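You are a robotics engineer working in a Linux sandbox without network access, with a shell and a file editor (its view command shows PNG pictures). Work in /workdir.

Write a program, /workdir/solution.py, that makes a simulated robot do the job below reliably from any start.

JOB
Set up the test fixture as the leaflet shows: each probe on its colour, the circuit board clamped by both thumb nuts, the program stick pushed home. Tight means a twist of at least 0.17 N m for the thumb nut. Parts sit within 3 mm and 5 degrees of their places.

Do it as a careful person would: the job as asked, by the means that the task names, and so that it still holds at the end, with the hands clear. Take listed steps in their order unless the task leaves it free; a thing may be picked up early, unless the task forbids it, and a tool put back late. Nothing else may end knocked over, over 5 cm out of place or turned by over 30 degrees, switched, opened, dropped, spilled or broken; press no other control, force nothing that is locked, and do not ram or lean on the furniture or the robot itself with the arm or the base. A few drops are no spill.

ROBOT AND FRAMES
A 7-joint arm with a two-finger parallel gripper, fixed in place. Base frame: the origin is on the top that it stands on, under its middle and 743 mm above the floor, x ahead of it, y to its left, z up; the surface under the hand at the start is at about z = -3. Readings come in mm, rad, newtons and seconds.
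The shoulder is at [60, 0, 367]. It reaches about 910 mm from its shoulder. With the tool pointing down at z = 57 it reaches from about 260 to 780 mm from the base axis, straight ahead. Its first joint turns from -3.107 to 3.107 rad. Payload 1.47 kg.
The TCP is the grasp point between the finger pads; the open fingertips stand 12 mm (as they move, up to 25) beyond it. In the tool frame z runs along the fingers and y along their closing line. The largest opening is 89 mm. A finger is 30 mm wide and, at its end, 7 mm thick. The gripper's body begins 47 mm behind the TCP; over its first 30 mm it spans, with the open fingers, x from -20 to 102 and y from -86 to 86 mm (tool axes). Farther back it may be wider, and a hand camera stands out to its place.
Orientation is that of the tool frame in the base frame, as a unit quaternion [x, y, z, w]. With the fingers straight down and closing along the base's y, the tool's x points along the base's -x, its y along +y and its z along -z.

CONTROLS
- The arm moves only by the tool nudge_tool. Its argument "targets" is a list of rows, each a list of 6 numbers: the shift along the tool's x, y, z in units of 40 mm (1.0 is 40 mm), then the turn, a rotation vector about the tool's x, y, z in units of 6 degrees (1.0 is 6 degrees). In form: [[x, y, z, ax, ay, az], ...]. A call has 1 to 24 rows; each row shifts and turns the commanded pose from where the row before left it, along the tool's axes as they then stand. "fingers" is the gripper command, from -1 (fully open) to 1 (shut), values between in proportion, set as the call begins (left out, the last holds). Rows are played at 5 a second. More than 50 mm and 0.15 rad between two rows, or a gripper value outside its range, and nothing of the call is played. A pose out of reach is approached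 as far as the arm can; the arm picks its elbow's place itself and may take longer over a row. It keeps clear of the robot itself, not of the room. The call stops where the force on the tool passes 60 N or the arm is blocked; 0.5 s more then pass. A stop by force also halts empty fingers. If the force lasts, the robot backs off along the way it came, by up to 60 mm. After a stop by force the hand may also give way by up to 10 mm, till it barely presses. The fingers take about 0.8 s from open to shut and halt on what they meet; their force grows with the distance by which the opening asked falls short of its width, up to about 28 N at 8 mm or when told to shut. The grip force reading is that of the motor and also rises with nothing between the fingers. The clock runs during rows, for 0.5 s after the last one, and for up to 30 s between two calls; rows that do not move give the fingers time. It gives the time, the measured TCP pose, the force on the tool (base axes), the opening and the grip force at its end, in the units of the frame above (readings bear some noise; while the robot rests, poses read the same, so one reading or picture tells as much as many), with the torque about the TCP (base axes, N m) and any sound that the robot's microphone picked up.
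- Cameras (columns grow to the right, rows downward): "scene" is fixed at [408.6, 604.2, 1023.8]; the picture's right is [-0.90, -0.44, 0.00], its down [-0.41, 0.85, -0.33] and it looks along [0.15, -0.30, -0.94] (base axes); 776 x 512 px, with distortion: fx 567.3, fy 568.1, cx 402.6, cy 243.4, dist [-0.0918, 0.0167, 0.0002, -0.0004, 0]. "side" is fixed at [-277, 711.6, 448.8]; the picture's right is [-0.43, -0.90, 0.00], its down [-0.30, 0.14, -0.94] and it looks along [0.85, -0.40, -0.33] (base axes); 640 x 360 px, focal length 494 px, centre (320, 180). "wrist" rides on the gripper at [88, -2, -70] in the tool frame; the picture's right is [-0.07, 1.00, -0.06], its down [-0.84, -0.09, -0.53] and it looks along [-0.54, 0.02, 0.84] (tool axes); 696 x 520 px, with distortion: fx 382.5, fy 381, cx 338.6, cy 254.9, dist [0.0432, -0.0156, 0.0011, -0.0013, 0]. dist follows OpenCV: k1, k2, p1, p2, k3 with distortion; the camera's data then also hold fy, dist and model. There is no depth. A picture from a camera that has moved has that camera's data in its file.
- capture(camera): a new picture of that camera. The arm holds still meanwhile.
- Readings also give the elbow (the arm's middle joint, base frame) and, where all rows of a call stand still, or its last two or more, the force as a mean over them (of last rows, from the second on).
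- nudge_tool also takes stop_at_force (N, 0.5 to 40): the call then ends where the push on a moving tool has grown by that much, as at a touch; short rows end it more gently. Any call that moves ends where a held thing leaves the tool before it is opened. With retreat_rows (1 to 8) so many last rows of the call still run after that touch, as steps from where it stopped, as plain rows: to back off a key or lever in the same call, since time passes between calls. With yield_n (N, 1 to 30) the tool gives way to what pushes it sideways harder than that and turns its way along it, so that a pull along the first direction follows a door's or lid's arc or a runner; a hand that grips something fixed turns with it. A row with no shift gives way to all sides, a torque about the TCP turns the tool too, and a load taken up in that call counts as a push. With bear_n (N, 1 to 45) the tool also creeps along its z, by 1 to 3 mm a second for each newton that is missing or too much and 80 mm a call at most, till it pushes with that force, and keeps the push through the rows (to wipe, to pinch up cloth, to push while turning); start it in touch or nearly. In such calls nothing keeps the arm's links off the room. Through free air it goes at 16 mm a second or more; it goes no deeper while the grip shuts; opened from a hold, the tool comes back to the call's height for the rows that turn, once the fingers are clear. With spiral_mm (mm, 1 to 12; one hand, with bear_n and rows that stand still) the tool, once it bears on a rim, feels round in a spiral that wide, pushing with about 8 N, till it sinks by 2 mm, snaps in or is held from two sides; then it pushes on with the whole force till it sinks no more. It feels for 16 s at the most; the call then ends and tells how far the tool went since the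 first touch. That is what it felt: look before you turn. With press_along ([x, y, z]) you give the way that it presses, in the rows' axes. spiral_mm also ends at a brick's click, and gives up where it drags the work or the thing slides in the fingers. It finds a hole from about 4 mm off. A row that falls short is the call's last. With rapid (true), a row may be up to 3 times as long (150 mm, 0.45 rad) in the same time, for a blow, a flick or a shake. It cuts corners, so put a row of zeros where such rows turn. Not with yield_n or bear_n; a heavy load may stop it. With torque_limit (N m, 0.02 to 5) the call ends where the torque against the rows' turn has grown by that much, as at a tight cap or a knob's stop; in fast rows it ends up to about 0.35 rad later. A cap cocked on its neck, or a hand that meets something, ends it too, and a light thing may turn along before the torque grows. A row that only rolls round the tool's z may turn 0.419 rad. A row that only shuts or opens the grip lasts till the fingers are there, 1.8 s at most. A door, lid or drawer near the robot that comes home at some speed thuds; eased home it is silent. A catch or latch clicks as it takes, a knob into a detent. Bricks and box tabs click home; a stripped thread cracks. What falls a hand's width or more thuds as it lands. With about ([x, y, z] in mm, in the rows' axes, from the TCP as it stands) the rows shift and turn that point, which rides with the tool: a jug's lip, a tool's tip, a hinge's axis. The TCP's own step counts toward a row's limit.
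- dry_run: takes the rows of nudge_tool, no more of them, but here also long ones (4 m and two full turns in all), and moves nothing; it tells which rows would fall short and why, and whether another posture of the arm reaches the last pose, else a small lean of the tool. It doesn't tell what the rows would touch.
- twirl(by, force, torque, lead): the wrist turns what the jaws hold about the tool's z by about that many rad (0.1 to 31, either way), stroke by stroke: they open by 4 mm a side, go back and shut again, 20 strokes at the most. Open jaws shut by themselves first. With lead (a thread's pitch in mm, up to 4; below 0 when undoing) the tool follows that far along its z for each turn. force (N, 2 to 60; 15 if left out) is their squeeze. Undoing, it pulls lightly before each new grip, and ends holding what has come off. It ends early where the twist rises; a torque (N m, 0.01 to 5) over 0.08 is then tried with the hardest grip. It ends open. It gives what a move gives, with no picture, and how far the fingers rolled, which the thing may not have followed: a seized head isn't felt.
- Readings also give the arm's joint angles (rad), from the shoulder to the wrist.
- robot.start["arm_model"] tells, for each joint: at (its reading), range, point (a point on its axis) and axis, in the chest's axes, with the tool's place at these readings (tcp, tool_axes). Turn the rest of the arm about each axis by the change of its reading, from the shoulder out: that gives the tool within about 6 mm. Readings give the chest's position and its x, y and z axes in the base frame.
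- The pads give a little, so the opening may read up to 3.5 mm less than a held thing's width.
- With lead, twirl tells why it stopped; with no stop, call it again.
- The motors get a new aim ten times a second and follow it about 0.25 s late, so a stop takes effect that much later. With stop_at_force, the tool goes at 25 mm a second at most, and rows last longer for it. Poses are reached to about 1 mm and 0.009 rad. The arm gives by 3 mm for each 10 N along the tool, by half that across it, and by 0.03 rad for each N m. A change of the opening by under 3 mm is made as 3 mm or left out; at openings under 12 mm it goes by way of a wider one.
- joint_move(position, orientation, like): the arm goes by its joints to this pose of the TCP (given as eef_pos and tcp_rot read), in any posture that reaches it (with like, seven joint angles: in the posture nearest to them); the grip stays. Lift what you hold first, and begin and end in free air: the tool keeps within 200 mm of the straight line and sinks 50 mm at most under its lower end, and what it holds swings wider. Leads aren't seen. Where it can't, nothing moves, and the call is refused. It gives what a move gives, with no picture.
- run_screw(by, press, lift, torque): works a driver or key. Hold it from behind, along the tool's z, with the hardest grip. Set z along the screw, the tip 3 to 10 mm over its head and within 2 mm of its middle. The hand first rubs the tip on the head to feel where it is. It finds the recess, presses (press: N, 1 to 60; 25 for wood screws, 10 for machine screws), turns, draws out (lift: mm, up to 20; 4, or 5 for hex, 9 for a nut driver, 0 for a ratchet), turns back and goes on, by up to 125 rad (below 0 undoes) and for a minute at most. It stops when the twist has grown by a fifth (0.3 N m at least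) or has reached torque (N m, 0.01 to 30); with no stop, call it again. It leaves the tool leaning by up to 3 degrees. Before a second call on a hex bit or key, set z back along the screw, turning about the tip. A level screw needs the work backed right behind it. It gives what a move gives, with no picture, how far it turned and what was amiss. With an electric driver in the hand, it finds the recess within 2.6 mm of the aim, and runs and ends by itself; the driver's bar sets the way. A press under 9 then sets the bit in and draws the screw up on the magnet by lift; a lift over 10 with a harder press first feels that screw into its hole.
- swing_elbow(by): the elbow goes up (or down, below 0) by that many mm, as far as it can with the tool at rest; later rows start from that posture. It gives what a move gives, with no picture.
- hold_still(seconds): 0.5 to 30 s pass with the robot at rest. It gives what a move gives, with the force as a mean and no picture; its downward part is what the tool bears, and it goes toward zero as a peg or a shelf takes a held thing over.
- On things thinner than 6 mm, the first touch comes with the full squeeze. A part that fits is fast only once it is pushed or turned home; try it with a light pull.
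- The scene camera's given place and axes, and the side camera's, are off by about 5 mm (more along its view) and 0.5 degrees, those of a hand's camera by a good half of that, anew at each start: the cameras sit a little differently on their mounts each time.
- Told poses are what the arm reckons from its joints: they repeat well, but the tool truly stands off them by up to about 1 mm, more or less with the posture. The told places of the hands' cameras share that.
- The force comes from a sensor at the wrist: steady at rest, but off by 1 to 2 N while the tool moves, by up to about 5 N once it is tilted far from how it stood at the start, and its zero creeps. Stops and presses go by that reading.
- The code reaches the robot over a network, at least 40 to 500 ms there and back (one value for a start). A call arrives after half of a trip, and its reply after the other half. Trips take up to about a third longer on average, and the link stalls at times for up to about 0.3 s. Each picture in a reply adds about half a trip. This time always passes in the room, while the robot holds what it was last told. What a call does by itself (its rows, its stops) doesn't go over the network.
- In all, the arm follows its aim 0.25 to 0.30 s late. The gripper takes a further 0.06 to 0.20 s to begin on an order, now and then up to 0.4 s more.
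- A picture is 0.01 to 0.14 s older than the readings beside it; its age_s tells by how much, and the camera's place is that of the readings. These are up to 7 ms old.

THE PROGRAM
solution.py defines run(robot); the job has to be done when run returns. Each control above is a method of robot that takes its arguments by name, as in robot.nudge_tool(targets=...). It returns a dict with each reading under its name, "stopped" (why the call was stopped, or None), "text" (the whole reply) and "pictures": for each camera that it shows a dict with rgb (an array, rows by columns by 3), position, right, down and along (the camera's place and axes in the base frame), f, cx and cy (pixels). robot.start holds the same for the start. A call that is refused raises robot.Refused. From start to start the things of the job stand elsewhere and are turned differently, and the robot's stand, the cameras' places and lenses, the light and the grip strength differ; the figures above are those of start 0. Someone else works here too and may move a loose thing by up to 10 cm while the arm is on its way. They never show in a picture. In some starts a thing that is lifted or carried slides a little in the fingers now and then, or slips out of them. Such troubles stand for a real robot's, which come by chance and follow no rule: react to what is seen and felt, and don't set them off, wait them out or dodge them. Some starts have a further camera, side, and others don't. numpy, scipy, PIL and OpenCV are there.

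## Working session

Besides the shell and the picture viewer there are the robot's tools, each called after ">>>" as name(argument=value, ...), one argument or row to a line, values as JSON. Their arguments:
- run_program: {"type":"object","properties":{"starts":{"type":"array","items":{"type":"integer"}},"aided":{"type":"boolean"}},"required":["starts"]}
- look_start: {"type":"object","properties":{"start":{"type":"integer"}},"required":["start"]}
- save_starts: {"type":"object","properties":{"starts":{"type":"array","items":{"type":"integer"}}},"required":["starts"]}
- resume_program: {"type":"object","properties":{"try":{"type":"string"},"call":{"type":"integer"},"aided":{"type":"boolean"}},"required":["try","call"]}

Start 0 reads:
clock: 0.0
eef_pos: [453.3, 97.2, 308.1]
tcp_rot: [-0.001, 1.0, 0.0, 0.001]
wrist_force: [0.0, 0.0, 0.0]
moment: [0.0, 0.0, 0.0]
width: 88.8
grasp_force: 0.1
joint angles: [1.593, -0.606, -1.18, 2.269, -0.6, 1.199, -2.412]
elbow: [111.8, -149.0, 619.0]
chest position: [0.2, 0.0, 366.9]
chest axes: [[1.0, -0.0002, 0.0], [0.0002, 1.0, 0.0], [0.0, 0.0, 1.0]]
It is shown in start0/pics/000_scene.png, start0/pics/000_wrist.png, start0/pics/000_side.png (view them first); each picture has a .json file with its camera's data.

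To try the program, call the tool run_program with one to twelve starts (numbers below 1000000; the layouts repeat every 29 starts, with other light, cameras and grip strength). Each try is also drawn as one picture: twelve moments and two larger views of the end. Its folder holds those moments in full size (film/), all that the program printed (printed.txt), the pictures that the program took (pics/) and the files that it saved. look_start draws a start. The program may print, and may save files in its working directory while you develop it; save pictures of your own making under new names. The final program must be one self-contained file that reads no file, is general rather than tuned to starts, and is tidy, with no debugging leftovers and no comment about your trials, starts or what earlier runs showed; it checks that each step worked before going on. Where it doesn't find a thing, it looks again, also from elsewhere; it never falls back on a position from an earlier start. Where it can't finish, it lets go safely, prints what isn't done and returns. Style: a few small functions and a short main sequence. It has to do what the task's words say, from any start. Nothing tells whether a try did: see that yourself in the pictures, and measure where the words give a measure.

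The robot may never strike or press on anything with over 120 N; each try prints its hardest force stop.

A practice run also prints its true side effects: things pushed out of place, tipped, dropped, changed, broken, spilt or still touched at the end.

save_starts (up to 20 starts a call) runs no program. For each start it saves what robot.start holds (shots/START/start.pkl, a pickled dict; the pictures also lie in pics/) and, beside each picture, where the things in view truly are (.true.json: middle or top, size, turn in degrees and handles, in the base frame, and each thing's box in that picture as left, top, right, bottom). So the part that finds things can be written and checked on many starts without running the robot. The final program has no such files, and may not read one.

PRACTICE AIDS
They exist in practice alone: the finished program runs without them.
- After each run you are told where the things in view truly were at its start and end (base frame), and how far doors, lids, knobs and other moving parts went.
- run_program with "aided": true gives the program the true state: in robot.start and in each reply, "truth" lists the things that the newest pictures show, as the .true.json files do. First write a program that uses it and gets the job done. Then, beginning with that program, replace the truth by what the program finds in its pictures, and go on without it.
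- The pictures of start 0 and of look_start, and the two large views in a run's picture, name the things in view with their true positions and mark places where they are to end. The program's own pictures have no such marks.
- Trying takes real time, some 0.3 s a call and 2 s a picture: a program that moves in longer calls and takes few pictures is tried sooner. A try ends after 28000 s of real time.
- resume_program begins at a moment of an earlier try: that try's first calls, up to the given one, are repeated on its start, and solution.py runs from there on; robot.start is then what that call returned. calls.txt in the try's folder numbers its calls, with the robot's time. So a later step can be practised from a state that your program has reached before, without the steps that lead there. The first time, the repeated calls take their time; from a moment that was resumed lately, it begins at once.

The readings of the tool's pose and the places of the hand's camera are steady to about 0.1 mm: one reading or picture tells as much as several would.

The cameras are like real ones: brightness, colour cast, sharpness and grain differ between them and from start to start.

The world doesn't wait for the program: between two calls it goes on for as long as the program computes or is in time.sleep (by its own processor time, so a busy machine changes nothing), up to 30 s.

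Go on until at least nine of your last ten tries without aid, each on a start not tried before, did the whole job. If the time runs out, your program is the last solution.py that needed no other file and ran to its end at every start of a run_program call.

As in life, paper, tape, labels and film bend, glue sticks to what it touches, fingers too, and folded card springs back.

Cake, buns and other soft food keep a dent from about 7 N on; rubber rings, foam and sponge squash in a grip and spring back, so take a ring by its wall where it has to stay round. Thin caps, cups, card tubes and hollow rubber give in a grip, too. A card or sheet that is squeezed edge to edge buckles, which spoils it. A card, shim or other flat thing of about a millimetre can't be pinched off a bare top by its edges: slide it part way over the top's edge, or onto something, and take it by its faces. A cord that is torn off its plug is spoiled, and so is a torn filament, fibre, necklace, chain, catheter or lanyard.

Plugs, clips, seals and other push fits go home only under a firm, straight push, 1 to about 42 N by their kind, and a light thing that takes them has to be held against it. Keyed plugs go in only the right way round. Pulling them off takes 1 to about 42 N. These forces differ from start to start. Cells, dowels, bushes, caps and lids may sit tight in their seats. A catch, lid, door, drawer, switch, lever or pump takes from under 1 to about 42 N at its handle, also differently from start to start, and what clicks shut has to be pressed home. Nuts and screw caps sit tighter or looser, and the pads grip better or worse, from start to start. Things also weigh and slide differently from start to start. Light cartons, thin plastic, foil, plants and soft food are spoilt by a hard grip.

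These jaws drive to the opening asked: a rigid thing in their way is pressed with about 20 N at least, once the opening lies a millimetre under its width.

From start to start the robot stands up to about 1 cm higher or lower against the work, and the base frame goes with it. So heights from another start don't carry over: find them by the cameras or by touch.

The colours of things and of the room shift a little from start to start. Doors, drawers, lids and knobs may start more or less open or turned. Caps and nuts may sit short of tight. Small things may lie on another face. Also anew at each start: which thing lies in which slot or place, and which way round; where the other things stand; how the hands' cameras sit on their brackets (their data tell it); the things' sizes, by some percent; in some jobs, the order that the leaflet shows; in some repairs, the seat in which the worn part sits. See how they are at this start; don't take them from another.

```bash
cd /workdir; ls -laR . | head -50; cat start0/pics/*.json
```

```text
.:
total 16
drwxr-xr-x  4 agent agent 4096 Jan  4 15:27 .
drwxr-xr-x 22 root  root  4096 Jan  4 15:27 ..
drwxr-xr-x  2 agent agent 4096 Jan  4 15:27 pics
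drwxr-xr-x  3 agent agent 4096 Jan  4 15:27 start0

./pics:
total 8
drwxr-xr-x 2 agent agent 4096 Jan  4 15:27 .
drwxr-xr-x 4 agent agent 4096 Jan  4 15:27 ..

./start0:
total 12
drwxr-xr-x 3 agent agent 4096 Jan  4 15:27 .
drwxr-xr-x 4 agent agent 4096 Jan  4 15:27 ..
drwxr-xr-x 2 agent agent 4096 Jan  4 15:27 pics

./start0/pics:
total 1384
drwxr-xr-x 2 agent agent   4096 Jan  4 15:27 .
drwxr-xr-x 3 agent agent   4096 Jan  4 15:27 ..
-rw-r--r-- 1 agent agent    274 Jan  1  1970 000_scene.json
-rw-r--r-- 1 agent agent 564489 Jan  1  1970 000_scene.png
-rw-r--r-- 1 agent agent    197 Jan  1  1970 000_side.json
-rw-r--r-- 1 agent agent 385341 Jan  1  1970 000_side.png
-rw-r--r-- 1 agent agent    272 Jan  1  1970 000_wrist.json
-rw-r--r-- 1 agent agent 438610 Jan  1  1970 000_wrist.png
{"position": [408.6, 604.2, 1023.8], "right": [-0.898, -0.4399, 0.0], "down": [-0.4148, 0.8469, -0.3327], "along": [0.1464, -0.2988, -0.943], "f": 567.3, "cx": 402.6, "cy": 243.4, "fy": 568.1, "dist": [-0.0918, 0.0167, 0.0002, -0.0004, 0], "model": "radial", "age_s": 0.054}{"position": [-277.0, 711.6, 448.8], "right": [-0.4294, -0.9031, 0.0], "down": [-0.3013, 0.1433, -0.9427], "along": [0.8514, -0.4048, -0.3337], "f": 494.5, "cx": 320.0, "cy": 180.0, "age_s": 0.023}{"position": [365.1, 95.6, 376.9], "right": [0.0687, 0.9956, 0.0633], "down": [0.8387, -0.092, 0.5367], "along": [0.5403, 0.0163, -0.8414], "f": 382.5, "cx": 338.6, "cy": 254.9, "fy": 381.0, "dist": [0.0432, -0.0156, 0.0011, -0.0013, 0], "model": "radial", "age_s": 0.025}
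```

View /workdir/start0/pics/000_scene.png

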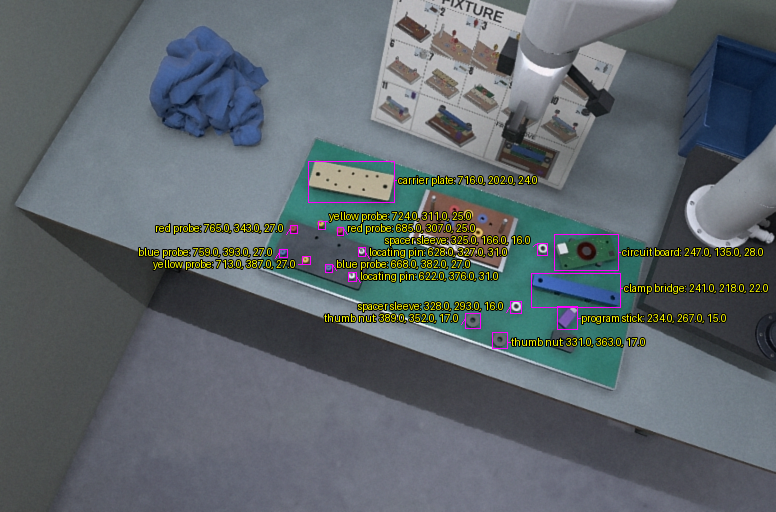

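View /workdir/start0/pics/000_wrist.png

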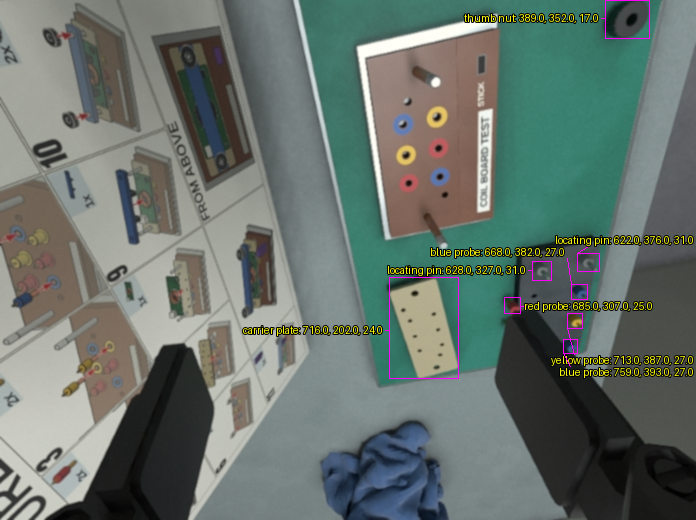

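View /workdir/start0/pics/000_side.png

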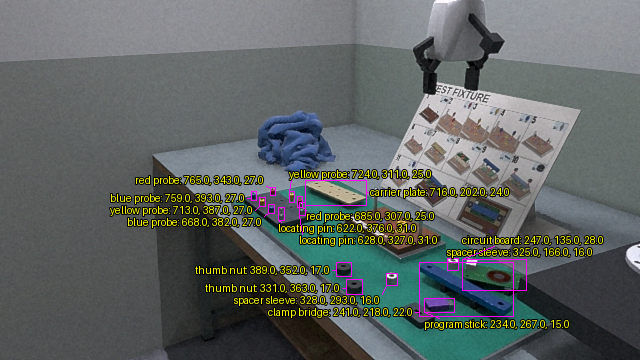

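>>> save_starts(
  starts=[0,1,2,3,4,5,6,7,8,9,10,11,12,13,14,15,16,17,18,19],
)

```text
shots/0: start.pkl, pics/000_scene.true.json, pics/000_wrist.true.json, pics/000_side.true.json
shots/1: start.pkl, pics/000_scene.true.json, pics/000_wrist.true.json, pics/000_side.true.json
shots/2: start.pkl, pics/000_scene.true.json, pics/000_wrist.true.json, pics/000_side.true.json
shots/3: start.pkl, pics/000_scene.true.json, pics/000_wrist.true.json, pics/000_side.true.json
shots/4: start.pkl, pics/000_scene.true.json, pics/000_wrist.true.json, pics/000_side.true.json
shots/5: start.pkl, pics/000_scene.true.json, pics/000_wrist.true.json, pics/000_side.true.json
shots/6: start.pkl, pics/000_scene.true.json, pics/000_wrist.true.json, pics/000_side.true.json
shots/7: start.pkl, pics/000_scene.true.json, pics/000_wrist.true.json, pics/000_side.true.json
shots/8: start.pkl, pics/000_scene.true.json, pics/000_wrist.true.json, pics/000_side.true.json
shots/9: start.pkl, pics/000_scene.true.json, pics/000_wrist.true.json, pics/000_side.true.json
shots/10: start.pkl, pics/000_scene.true.json, pics/000_wrist.true.json, pics/000_side.true.json
shots/11: start.pkl, pics/000_scene.true.json, pics/000_wrist.true.json, pics/000_side.true.json
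shots/12: start.pkl, pics/000_scene.true.json, pics/000_wrist.true.json, pics/000_side.true.json
shots/13: start.pkl, pics/000_scene.true.json, pics/000_wrist.true.json, pics/000_side.true.json
shots/14: start.pkl, pics/000_scene.true.json, pics/000_wrist.true.json, pics/000_side.true.json
shots/15: start.pkl, pics/000_scene.true.json, pics/000_wrist.true.json, pics/000_side.true.json
shots/16: start.pkl, pics/000_scene.true.json, pics/000_wrist.true.json, pics/000_side.true.json
shots/17: start.pkl, pics/000_scene.true.json, pics/000_wrist.true.json, pics/000_side.true.json
shots/18: start.pkl, pics/000_scene.true.json, pics/000_wrist.true.json, pics/000_side.true.json
shots/19: start.pkl, pics/000_scene.true.json, pics/000_wrist.true.json, pics/000_side.true.json
```

```bash
cd /workdir; ls -R shots | head -40; cat shots/0/pics/*scene*.true.json; nproc; free -g; python3 -c "import cv2, scipy, numpy, sys; print(cv2.__version__, scipy.__version__, numpy.__version__, sys.version)"; pip list 2>/dev/null
```

```text
shots:
0
1
10
11
12
13
14
15
16
17
18
19
2
3
4
5
6
7
8
9

shots/0:
pics
start.pkl

shots/0/pics:
000_scene.json
000_scene.png
000_scene.true.json
000_side.json
000_side.png
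000_side.true.json
000_wrist.json
000_wrist.png
000_wrist.true.json

shots/1:
pics
start.pkl
{"time_s": 0.0, "things": [{"name": "red probe", "centre": [685.0, 307.0, 25.0], "size": [12.0, 12.0, 31.0], "yaw": -84.0, "tilt": 0, "foot_top_z": [9.0, 40.0], "box": [337, 227, 343, 235]}, {"name": "yellow probe", "centre": [713.0, 387.0, 27.0], "size": [12.0, 12.0, 31.0], "yaw": -173.0, "tilt": 0, "foot_top_z": [11.0, 42.0], "box": [302, 256, 310, 264]}, {"name": "blue probe", "centre": [668.0, 382.0, 27.0], "size": [12.0, 12.0, 31.0], "yaw": -173.0, "tilt": 0, "foot_top_z": [11.0, 42.0], "box": [325, 264, 332, 272]}, {"name": "blue probe", "centre": [759.0, 393.0, 27.0], "size": [12.0, 12.0, 31.0], "yaw": 8.0, "tilt": 0, "foot_top_z": [11.0, 42.0], "box": [279, 249, 287, 257]}, {"name": "red probe", "centre": [765.0, 343.0, 27.0], "size": [12.0, 12.0, 31.0], "yaw": -173.0, "tilt": 0, "foot_top_z": [11.0, 42.0], "box": [290, 225, 297, 233]}, {"name": "yellow probe", "centre": [724.0, 311.0, 25.0], "size": [12.0, 12.0, 31.0], "yaw": -157.0, "tilt": 0, "foot_top_z": [9.0, 40.0], "box": [318, 221, 325, 229]}, {"name": "locating pin", "centre": [622.0, 376.0, 31.0], "size": [12.0, 12.0, 39.0], "yaw": -173.0, "tilt": 0, "foot_top_z": [11.0, 50.0], "box": [348, 272, 356, 281]}, {"name": "locating pin", "centre": [628.0, 327.0, 31.0], "size": [12.0, 12.0, 39.0], "yaw": -173.0, "tilt": 0, "foot_top_z": [11.0, 50.0], "box": [358, 247, 365, 256]}, {"name": "spacer sleeve", "centre": [325.0, 166.0, 16.0], "size": [18.0, 18.0, 14.0], "yaw": -67.0, "tilt": 0, "foot_top_z": [9.0, 23.0], "box": [537, 243, 547, 255]}, {"name": "spacer sleeve", "centre": [328.0, 293.0, 16.0], "size": [18.0, 18.0, 14.0], "yaw": -127.0, "tilt": 0, "foot_top_z": [9.0, 23.0], "box": [510, 301, 521, 313]}, {"name":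 "carrier plate", "centre": [716.0, 202.0, 24.0], "size": [162.0, 56.0, 5.0], "yaw": 15.0, "tilt": 0, "foot_top_z": [21.0, 26.0], "box": [308, 161, 394, 202]}, {"name": "circuit board", "centre": [247.0, 135.0, 28.0], "size": [112.0, 52.0, 13.0], "yaw": -141.0, "tilt": 0, "foot_top_z": [21.0, 34.0], "box": [554, 234, 618, 270]}, {"name": "clamp bridge", "centre": [241.0, 218.0, 22.0], "size": [162.0, 24.0, 26.0], "yaw": 12.0, "tilt": 0, "foot_top_z": [9.0, 35.0], "box": [531, 273, 620, 307]}, {"name": "thumb nut", "centre": [389.0, 352.0, 17.0], "size": [26.0, 26.0, 15.0], "yaw": -36.0, "tilt": 0, "foot_top_z": [9.0, 24.0], "box": [465, 313, 480, 328]}, {"name": "thumb nut", "centre": [331.0, 363.0, 17.0], "size": [26.0, 26.0, 15.0], "yaw": -124.0, "tilt": 0, "foot_top_z": [9.0, 24.0], "box": [492, 332, 507, 348]}, {"name": "program stick", "centre": [234.0, 267.0, 15.0], "size": [20.0, 12.0, 43.0], "yaw": 164.0, "tilt": 90, "foot_top_z": [9.0, 21.0], "box": [557, 306, 577, 329]}]}2
               total        used        free      shared  buff/cache   available
Mem:               3           0           3           0           0           3
Swap:              0           0           0
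4.12.0 1.16.1 2.3.5 3.13.15 (main, Aug  5 2026, 12:25:43) [GCC 15.3.0]
```

```bash
cd /workdir; python3 -c "
import pickle, numpy as np
d=pickle.load(open('shots/0/start.pkl','rb'))
for k,v in d.items():
    if k=='pictures':
        for c,p in v.items(): print(c,{a:(b if a!='rgb' else b.shape) for a,b in p.items()})
    else: print(k,v)
"
mkdir -p tmp; python3 -c "
from PIL import Image
for j in range(0,20,4):
    W=Image.new('RGB',(776*2,512*2))
    for i in range(4):
        im=Image.open(f'shots/{j+i}/pics/000_scene.png'); print(j+i,im.size)
        W.paste(im,((i%2)*776,(i//2)*512))
    W.save(f'tmp/sc{j}.png')
"
```

```text
stopped None
text clock: 0.0
eef_pos: [453.3, 97.2, 308.1]
tcp_rot: [-0.001, 1.0, 0.0, 0.001]
wrist_force: [0.0, 0.0, 0.0]
moment: [0.0, 0.0, 0.0]
width: 88.8
grasp_force: 0.1
joint angles: [1.593, -0.606, -1.18, 2.269, -0.6, 1.199, -2.412]
elbow: [111.8, -149.0, 619.0]
chest position: [0.2, 0.0, 366.9]
chest axes: [[1.0, -0.0002, 0.0], [0.0002, 1.0, 0.0], [0.0, 0.0, 1.0]]
clock 0.0
eef_pos [453.3, 97.2, 308.1]
tcp_rot [-0.001, 1.0, 0.0, 0.001]
wrist_force [0.0, 0.0, 0.0]
moment [0.0, 0.0, 0.0]
width 88.8
grasp_force 0.1
joint angles [1.593, -0.606, -1.18, 2.269, -0.6, 1.199, -2.412]
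elbow [111.8, -149.0, 619.0]
chest position [0.2, 0.0, 366.9]
chest axes [[1.0, -0.0002, 0.0], [0.0002, 1.0, 0.0], [0.0, 0.0, 1.0]]
scene {'position': array([ 408.6,  604.2, 1023.8]), 'right': array([-0.898 , -0.4399,  0.    ]), 'down': array([-0.4148,  0.8469, -0.3327]), 'along': array([ 0.1464, -0.2988, -0.943 ]), 'f': 567.3, 'cx': 402.6, 'cy': 243.4, 'fy': 568.1, 'dist': array([-0.0918,  0.0167,  0.0002, -0.0004,  0.    ]), 'model': 'radial', 'age_s': 0.054, 'rgb': (512, 776, 3)}
wrist {'position': array([365.1,  95.6, 376.9]), 'right': array([0.0687, 0.9956, 0.0633]), 'down': array([ 0.8387, -0.092 ,  0.5367]), 'along': array([ 0.5403,  0.0163, -0.8414]), 'f': 382.5, 'cx': 338.6, 'cy': 254.9, 'fy': 381.0, 'dist': array([ 0.0432, -0.0156,  0.0011, -0.0013,  0.    ]), 'model': 'radial', 'age_s': 0.025, 'rgb': (520, 696, 3)}
side {'position': array([-277. ,  711.6,  448.8]), 'right': array([-0.4294, -0.9031,  0.    ]), 'down': array([-0.3013,  0.1433, -0.9427]), 'along': array([ 0.8514, -0.4048, -0.3337]), 'f': 494.5, 'cx': 320.0, 'cy': 180.0, 'age_s': 0.023, 'rgb': (360, 640, 3)}
arm_model {'at': [1.59296, -0.60493, -1.17914, 2.2684, -0.60092, 1.19904, -2.41239], 'range': [[-3.05433, 3.05433], [-2.02458, 2.05949], [-3.05433, 3.05433], [-0.05236, 3.15905], [-3.05433, 3.05433], [-1.65806, 3.10669], [-3.05433, 3.05433]], 'point': [[60.0, 0.0, 0.0], [60.0, 0.0, 0.0], [63.7, -166.6, 241.1], [111.8, -149.0, 252.4], [396.2, 46.7, 188.1], [396.2, 46.7, 188.1], [453.0, 97.4, 91.2]], 'axis': [[0.0, 0.0, 1.0], [-0.9998, -0.0221, 0.0], [0.0126, -0.5685, 0.8226], [-0.3984, 0.7517, 0.5256], [0.6948, 0.6214, -0.3621], [-0.6672, 0.7449, -0.0017], [0.002, -0.0005, -1.0]], 'slides': [False, False, False, False, False, False, False], 'tcp': [453.3, 97.3, -58.6], 'tool_axes': [[-1.0, -0.0012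, -0.002], [-0.0012, 1.0, -0.0005], [0.002, -0.0005, -1.0]]}
0 (776, 512)
1 (776, 512)
2 (776, 512)
3 (776, 512)
4 (776, 512)
5 (776, 512)
6 (776, 512)
7 (776, 512)
8 (776, 512)
9 (776, 512)
10 (776, 512)
11 (776, 512)
12 (776, 512)
13 (776, 512)
14 (776, 512)
15 (776, 512)
16 (776, 512)
17 (776, 512)
18 (776, 512)
19 (776, 512)
```

>>> save_starts(
  starts=[20,21,22,23,24,25,26,27,28,29,30,31,32,33,34,35,36,37,38,39],
)

```text
shots/20: start.pkl, pics/000_scene.true.json, pics/000_wrist.true.json, pics/000_side.true.json
shots/21: start.pkl, pics/000_scene.true.json, pics/000_wrist.true.json, pics/000_side.true.json
shots/22: start.pkl, pics/000_scene.true.json, pics/000_wrist.true.json, pics/000_side.true.json
shots/23: start.pkl, pics/000_scene.true.json, pics/000_wrist.true.json, pics/000_side.true.json
shots/24: start.pkl, pics/000_scene.true.json, pics/000_wrist.true.json, pics/000_side.true.json
shots/25: start.pkl, pics/000_scene.true.json, pics/000_wrist.true.json, pics/000_side.true.json
shots/26: start.pkl, pics/000_scene.true.json, pics/000_wrist.true.json, pics/000_side.true.json
shots/27: start.pkl, pics/000_scene.true.json, pics/000_wrist.true.json, pics/000_side.true.json
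shots/28: start.pkl, pics/000_scene.true.json, pics/000_wrist.true.json, pics/000_side.true.json
shots/29: start.pkl, pics/000_scene.true.json, pics/000_wrist.true.json, pics/000_side.true.json
shots/30: start.pkl, pics/000_scene.true.json, pics/000_wrist.true.json, pics/000_side.true.json
shots/31: start.pkl, pics/000_scene.true.json, pics/000_wrist.true.json, pics/000_side.true.json
shots/32: start.pkl, pics/000_scene.true.json, pics/000_wrist.true.json, pics/000_side.true.json
shots/33: start.pkl, pics/000_scene.true.json, pics/000_wrist.true.json, pics/000_side.true.json
shots/34: start.pkl, pics/000_scene.true.json, pics/000_wrist.true.json, pics/000_side.true.json
shots/35: start.pkl, pics/000_scene.true.json, pics/000_wrist.true.json, pics/000_side.true.json
shots/36: start.pkl, pics/000_scene.true.json, pics/000_wrist.true.json, pics/000_side.true.json
shots/37: start.pkl, pics/000_scene.true.json, pics/000_wrist.true.json, pics/000_side.true.json
shots/38: start.pkl, pics/000_scene.true.json, pics/000_wrist.true.json, pics/000_side.true.json
shots/39: start.pkl, pics/000_scene.true.json, pics/000_wrist.true.json, pics/000_side.true.json
```

View /workdir/tmp/sc0.png

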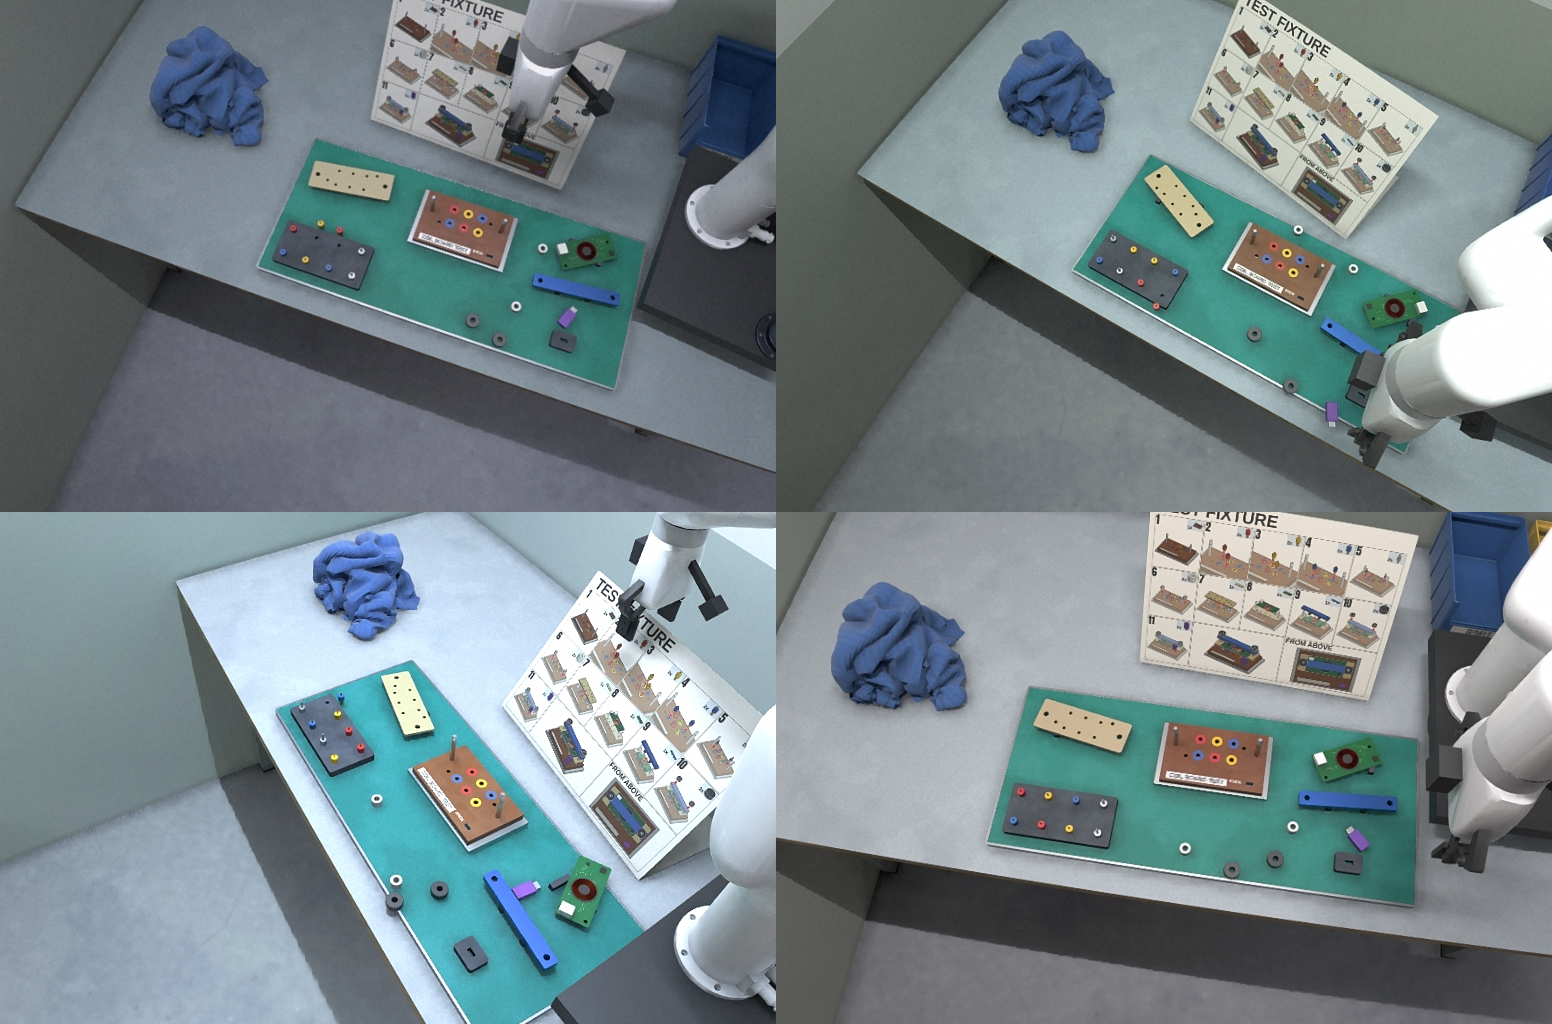

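View /workdir/tmp/sc4.png

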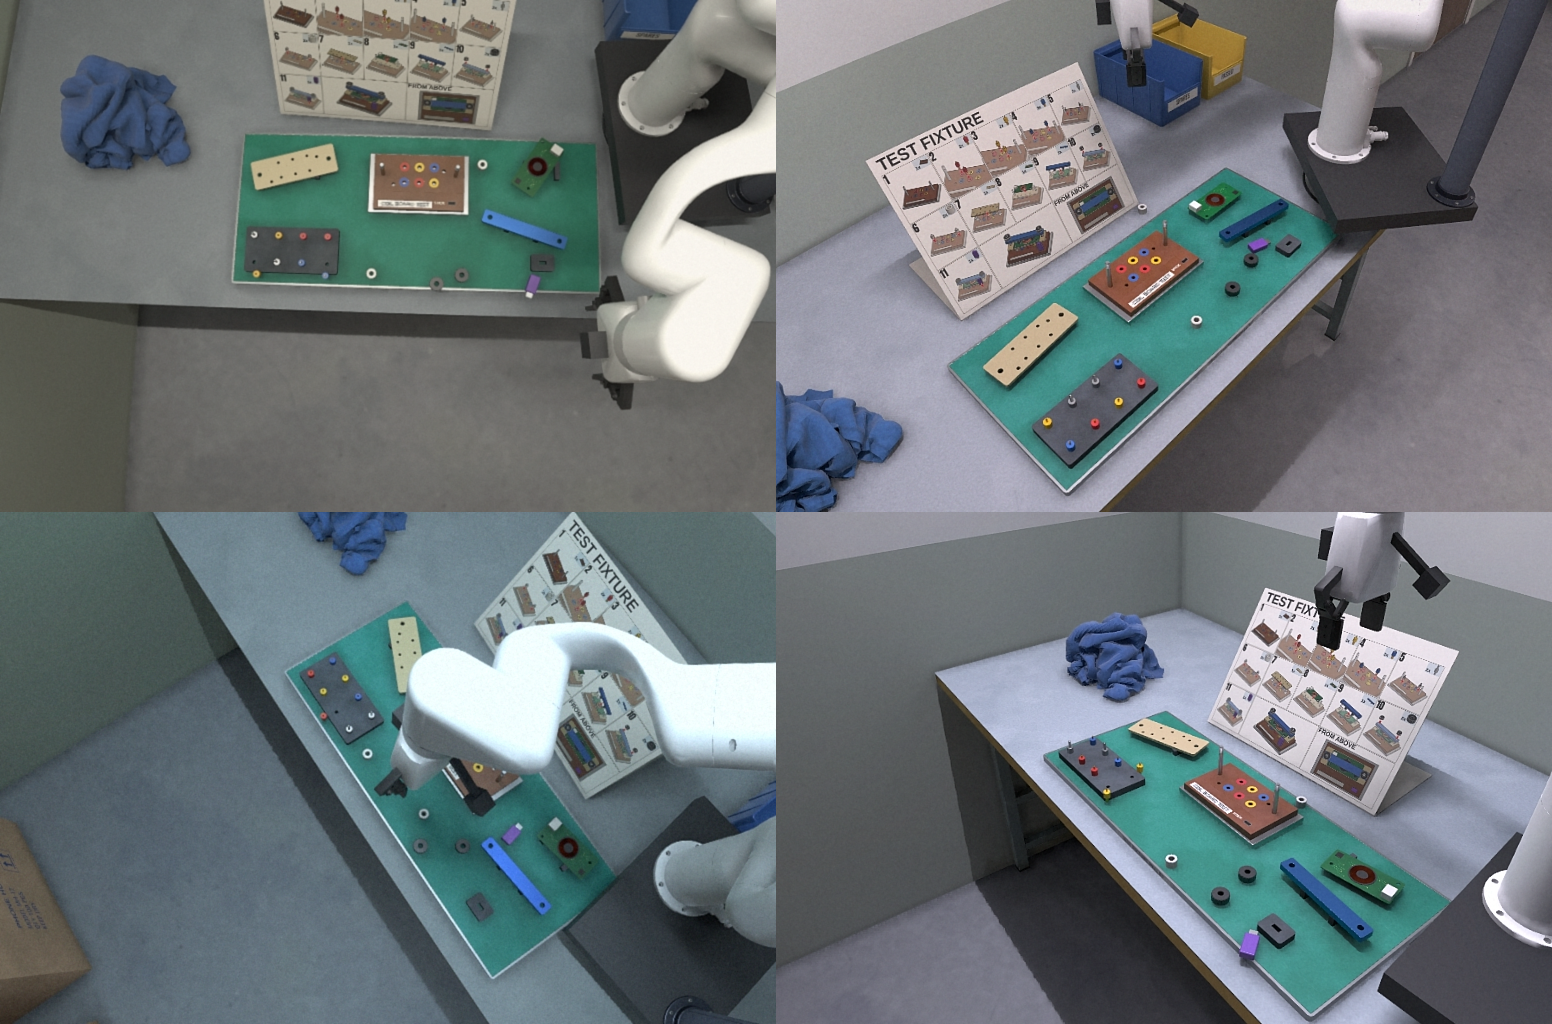

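View /workdir/tmp/sc8.png

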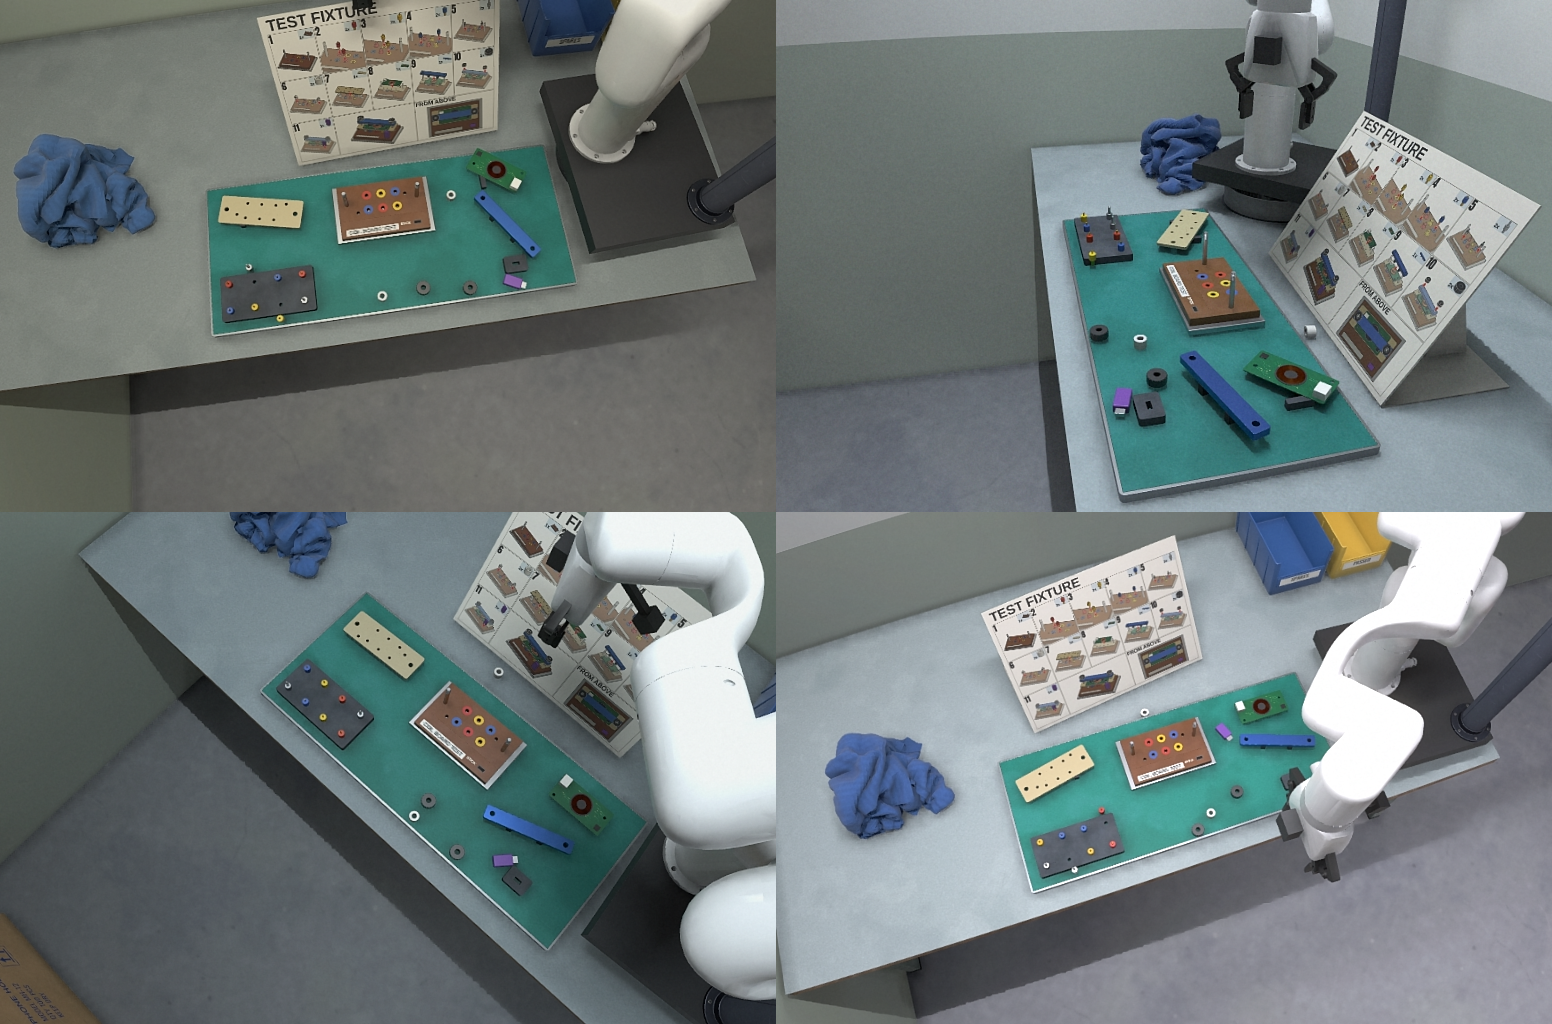

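```bash
cd /workdir; cat > tmp/tab.py <<'E'
import json,glob,pickle,collections
def things(s):
    out={}
    for f in glob.glob(f'shots/{s}/pics/*.true.json'):
        for t in json.load(open(f))['things']:
            out[(t['name'],tuple(t['centre']))]=t
    return list(out.values())
if __name__=='__main__':
  for s in range(40):
    d=pickle.load(open(f'shots/{s}/start.pkl','rb'))
    T=things(s)
    st=[t for t in T if t['name']=='program stick']
    print(s,d['eef_pos'],d['tcp_rot'],list(d['pictures'])[2:],len(T),[(t['centre'],t['size'],t['yaw'],t['tilt'],t['foot_top_z']) for t in st], [(t['name'],t['tilt']) for t in T if t['tilt'] and t['name']!='program stick'])
E
python3 tmp/tab.py
```

```text
0 [453.3, 97.2, 308.1] [-0.001, 1.0, 0.0, 0.001] ['side'] 16 [([234.0, 267.0, 15.0], [20.0, 12.0, 43.0], 164.0, 90, [9.0, 21.0])] []
1 [307.6, 319.4, 328.0] [0.0, 1.0, 0.0, 0.0] ['side'] 16 [([290.0, 300.0, 9.0], [20.0, 12.0, 43.0], 22.0, 90, [3.0, 15.0])] []
2 [476.5, -241.0, 253.5] [-0.001, 1.0, 0.0, 0.0] ['side'] 16 [([299.0, 106.0, 12.0], [20.0, 12.0, 43.0], 172.0, 90, [6.0, 18.0])] []
3 [221.8, 312.5, 358.8] [-0.001, 1.0, 0.0, 0.0] ['side'] 16 [([238.0, 240.0, 15.0], [20.0, 12.0, 43.0], -136.0, 90, [9.0, 21.0])] []
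4 [259.4, 414.5, 260.9] [0.0, 1.0, 0.0, 0.0] ['side'] 16 [([295.0, 311.0, 10.0], [20.0, 12.0, 43.0], -24.0, 90, [4.0, 16.0])] [('yellow probe', 6), ('blue probe', 5)]
5 [462.6, -1.0, 302.1] [0.0, 1.0, 0.0, 0.0] ['side'] 16 [([258.0, 173.0, 15.0], [20.0, 12.0, 43.0], 112.0, 90, [9.0, 21.0])] [('spacer sleeve', 180)]
6 [467.8, 257.8, 281.9] [0.001, 1.0, 0.0, 0.0] ['side'] 16 [([311.0, 151.0, 14.0], [20.0, 12.0, 43.0], -175.0, 90, [8.0, 20.0])] []
7 [391.3, -17.5, 352.8] [0.001, 1.0, 0.001, 0.0] ['side'] 16 [([302.0, 237.0, 16.0], [20.0, 12.0, 43.0], -151.0, 90, [10.0, 22.0])] [('yellow probe', 7), ('yellow probe', 5)]
8 [466.0, -258.4, 290.7] [0.0, 1.0, 0.0, 0.0] ['side'] 16 [([270.0, 230.0, 10.0], [20.0, 12.0, 43.0], 60.0, 90, [4.0, 16.0])] []
9 [334.2, 132.6, 284.4] [-0.001, 1.0, -0.001, -0.001] ['side'] 16 [([730.0, 143.0, 17.0], [20.0, 12.0, 43.0], -60.0, 90, [11.0, 23.0])] [('yellow probe', 6), ('spacer sleeve', 90)]
10 [454.7, -87.8, 298.0] [-0.001, 1.0, 0.0, 0.0] ['side'] 16 [([298.0, 184.0, 13.0], [20.0, 12.0, 43.0], 133.0, 90, [7.0, 19.0])] [('spacer sleeve', 180)]
11 [405.9, 346.9, 349.4] [0.0, 1.0, 0.0, 0.0] ['side'] 16 [([390.0, 13.0, 15.0], [20.0, 12.0, 43.0], 22.0, 90, [9.0, 21.0])] []
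12 [444.3, 295.9, 346.3] [0.0, 1.0, 0.0, 0.0] ['side'] 16 [([271.0, 224.0, 13.0], [20.0, 12.0, 43.0], -96.0, 90, [7.0, 19.0])] [('blue probe', 2)]
13 [453.9, -91.6, 292.3] [-0.001, 1.0, 0.0, 0.0] ['side'] 16 [([247.0, 271.0, 17.0], [20.0, 12.0, 43.0], -138.0, 90, [11.0, 23.0])] []
14 [457.9, -71.8, 269.0] [-0.002, 1.0, 0.0, 0.001] ['side'] 16 [([297.0, 155.0, 8.0], [20.0, 12.0, 43.0], -70.0, 90, [2.0, 14.0])] [('yellow probe', 5)]
15 [441.1, 174.5, 327.4] [0.0, 1.0, 0.0, 0.0] ['side'] 16 [([310.0, 222.0, 14.0], [20.0, 12.0, 43.0], 14.0, 90, [8.0, 20.0])] []
16 [433.9, 156.0, 287.5] [0.0, 1.0, 0.0, 0.0] ['side'] 16 [([330.0, 163.0, 11.0], [20.0, 12.0, 43.0], 68.0, 90, [5.0, 17.0])] [('blue probe', 6)]
17 [310.6, 388.6, 316.0] [0.001, 1.0, 0.0, 0.0] ['side'] 16 [([360.0, 174.0, 13.0], [20.0, 12.0, 43.0], 46.0, 90, [7.0, 19.0])] []
18 [448.5, 114.7, 305.1] [0.0, 1.0, 0.0, 0.0] ['side'] 16 [([304.0, 199.0, 15.0], [20.0, 12.0, 43.0], 121.0, 90, [9.0, 21.0])] []
19 [279.9, 288.1, 283.3] [0.0, 1.0, 0.0, 0.0] ['side'] 16 [([243.0, 198.0, 16.0], [20.0, 12.0, 43.0], -128.0, 90, [10.0, 22.0])] []
20 [455.2, -84.4, 322.3] [0.0, 1.0, 0.0, 0.0] ['side'] 16 [([295.0, 103.0, 14.0], [20.0, 12.0, 43.0], 70.0, 90, [8.0, 20.0])] []
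21 [462.1, 29.8, 278.3] [0.0, 1.0, 0.0, 0.001] ['side'] 16 [([433.0, -142.0, 10.0], [20.0, 12.0, 43.0], 14.0, 90, [4.0, 16.0])] [('spacer sleeve', 90)]
22 [138.3, 427.0, 358.2] [0.001, 1.0, 0.0, 0.0] ['side'] 16 [([241.0, 302.0, 36.0], [20.0, 12.0, 43.0], -174.0, 0, [15.0, 58.0])] [('blue probe', 4), ('spacer sleeve', 90)]
23 [463.5, 5.8, 306.5] [0.0, 1.0, 0.0, 0.001] ['side'] 16 [([338.0, 164.0, 16.0], [20.0, 12.0, 43.0], -42.0, 90, [10.0, 22.0])] [('blue probe', 4)]
24 [7.3, -502.8, 279.1] [0.0, 1.0, 0.0, -0.001] ['side'] 16 [([447.0, -472.0, 13.0], [20.0, 12.0, 43.0], -127.0, 90, [7.0, 19.0])] [('locating pin', 6)]
25 [440.0, -144.1, 289.4] [-0.002, 1.0, 0.0, 0.0] ['side'] 16 [([284.0, 195.0, 8.0], [20.0, 12.0, 43.0], 138.0, 90, [2.0, 14.0])] []
26 [454.9, 280.0, 287.4] [0.001, 1.0, 0.0, 0.001] ['side'] 16 [([312.0, 297.0, 13.0], [20.0, 12.0, 43.0], 126.0, 90, [7.0, 19.0])] [('blue probe', 6), ('spacer sleeve', 90)]
27 [525.1, -99.7, 257.7] [-0.001, 1.0, 0.0, 0.001] ['side'] 16 [([228.0, 205.0, 14.0], [20.0, 12.0, 43.0], -148.0, 90, [8.0, 20.0])] []
28 [272.4, 329.1, 324.0] [0.0, 1.0, 0.0, 0.0] ['side'] 16 [([301.0, 108.0, 16.0], [20.0, 12.0, 43.0], -7.0, 90, [10.0, 22.0])] []
29 [378.3, 306.7, 315.3] [0.0, 1.0, 0.0, 0.0] ['side'] 16 [([246.0, 168.0, 15.0], [20.0, 12.0, 43.0], 164.0, 90, [9.0, 21.0])] []
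30 [210.0, 327.4, 249.8] [-0.002, 1.0, 0.0, 0.001] ['side'] 16 [([290.0, 300.0, 9.0], [20.0, 12.0, 43.0], 22.0, 90, [3.0, 15.0])] []
31 [419.7, 330.4, 339.6] [0.0, 1.0, 0.0, 0.0] ['side'] 16 [([299.0, 106.0, 12.0], [20.0, 12.0, 43.0], 172.0, 90, [6.0, 18.0])] []
32 [393.0, 137.8, 258.7] [0.0, 1.0, 0.0, 0.0] ['side'] 16 [([238.0, 240.0, 15.0], [20.0, 12.0, 43.0], -136.0, 90, [9.0, 21.0])] []
33 [407.9, -115.5, 331.5] [0.001, 1.0, -0.001, 0.001] ['side'] 16 [([295.0, 311.0, 10.0], [20.0, 12.0, 43.0], -24.0, 90, [4.0, 16.0])] [('yellow probe', 6), ('blue probe', 6)]
34 [115.7, 420.9, 279.1] [0.0, 1.0, 0.0, 0.0] ['side'] 16 [([258.0, 173.0, 15.0], [20.0, 12.0, 43.0], 112.0, 90, [9.0, 21.0])] [('spacer sleeve', 180)]
35 [269.9, 371.9, 278.8] [0.001, 1.0, 0.0, 0.0] ['side'] 16 [([311.0, 151.0, 14.0], [20.0, 12.0, 43.0], -175.0, 90, [8.0, 20.0])] []
36 [442.8, 298.5, 283.4] [0.001, 1.0, 0.0, 0.0] ['side'] 16 [([302.0, 237.0, 16.0], [20.0, 12.0, 43.0], -151.0, 90, [10.0, 22.0])] [('yellow probe', 5)]
37 [533.5, 23.5, 248.4] [-0.001, 1.0, 0.0, 0.0] ['side'] 16 [([270.0, 230.0, 10.0], [20.0, 12.0, 43.0], 60.0, 90, [4.0, 16.0])] []
38 [470.6, 253.3, 278.7] [-0.001, 1.0, 0.0, 0.001] ['side'] 16 [([730.0, 143.0, 17.0], [20.0, 12.0, 43.0], -60.0, 90, [11.0, 23.0])] [('locating pin', 5)]
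39 [398.6, 342.3, 296.7] [0.001, 1.0, -0.001, 0.0] ['side'] 16 [([298.0, 184.0, 13.0], [20.0, 12.0, 43.0], 133.0, 90, [7.0, 19.0])] [('locating pin', 6), ('spacer sleeve', 180)]
```

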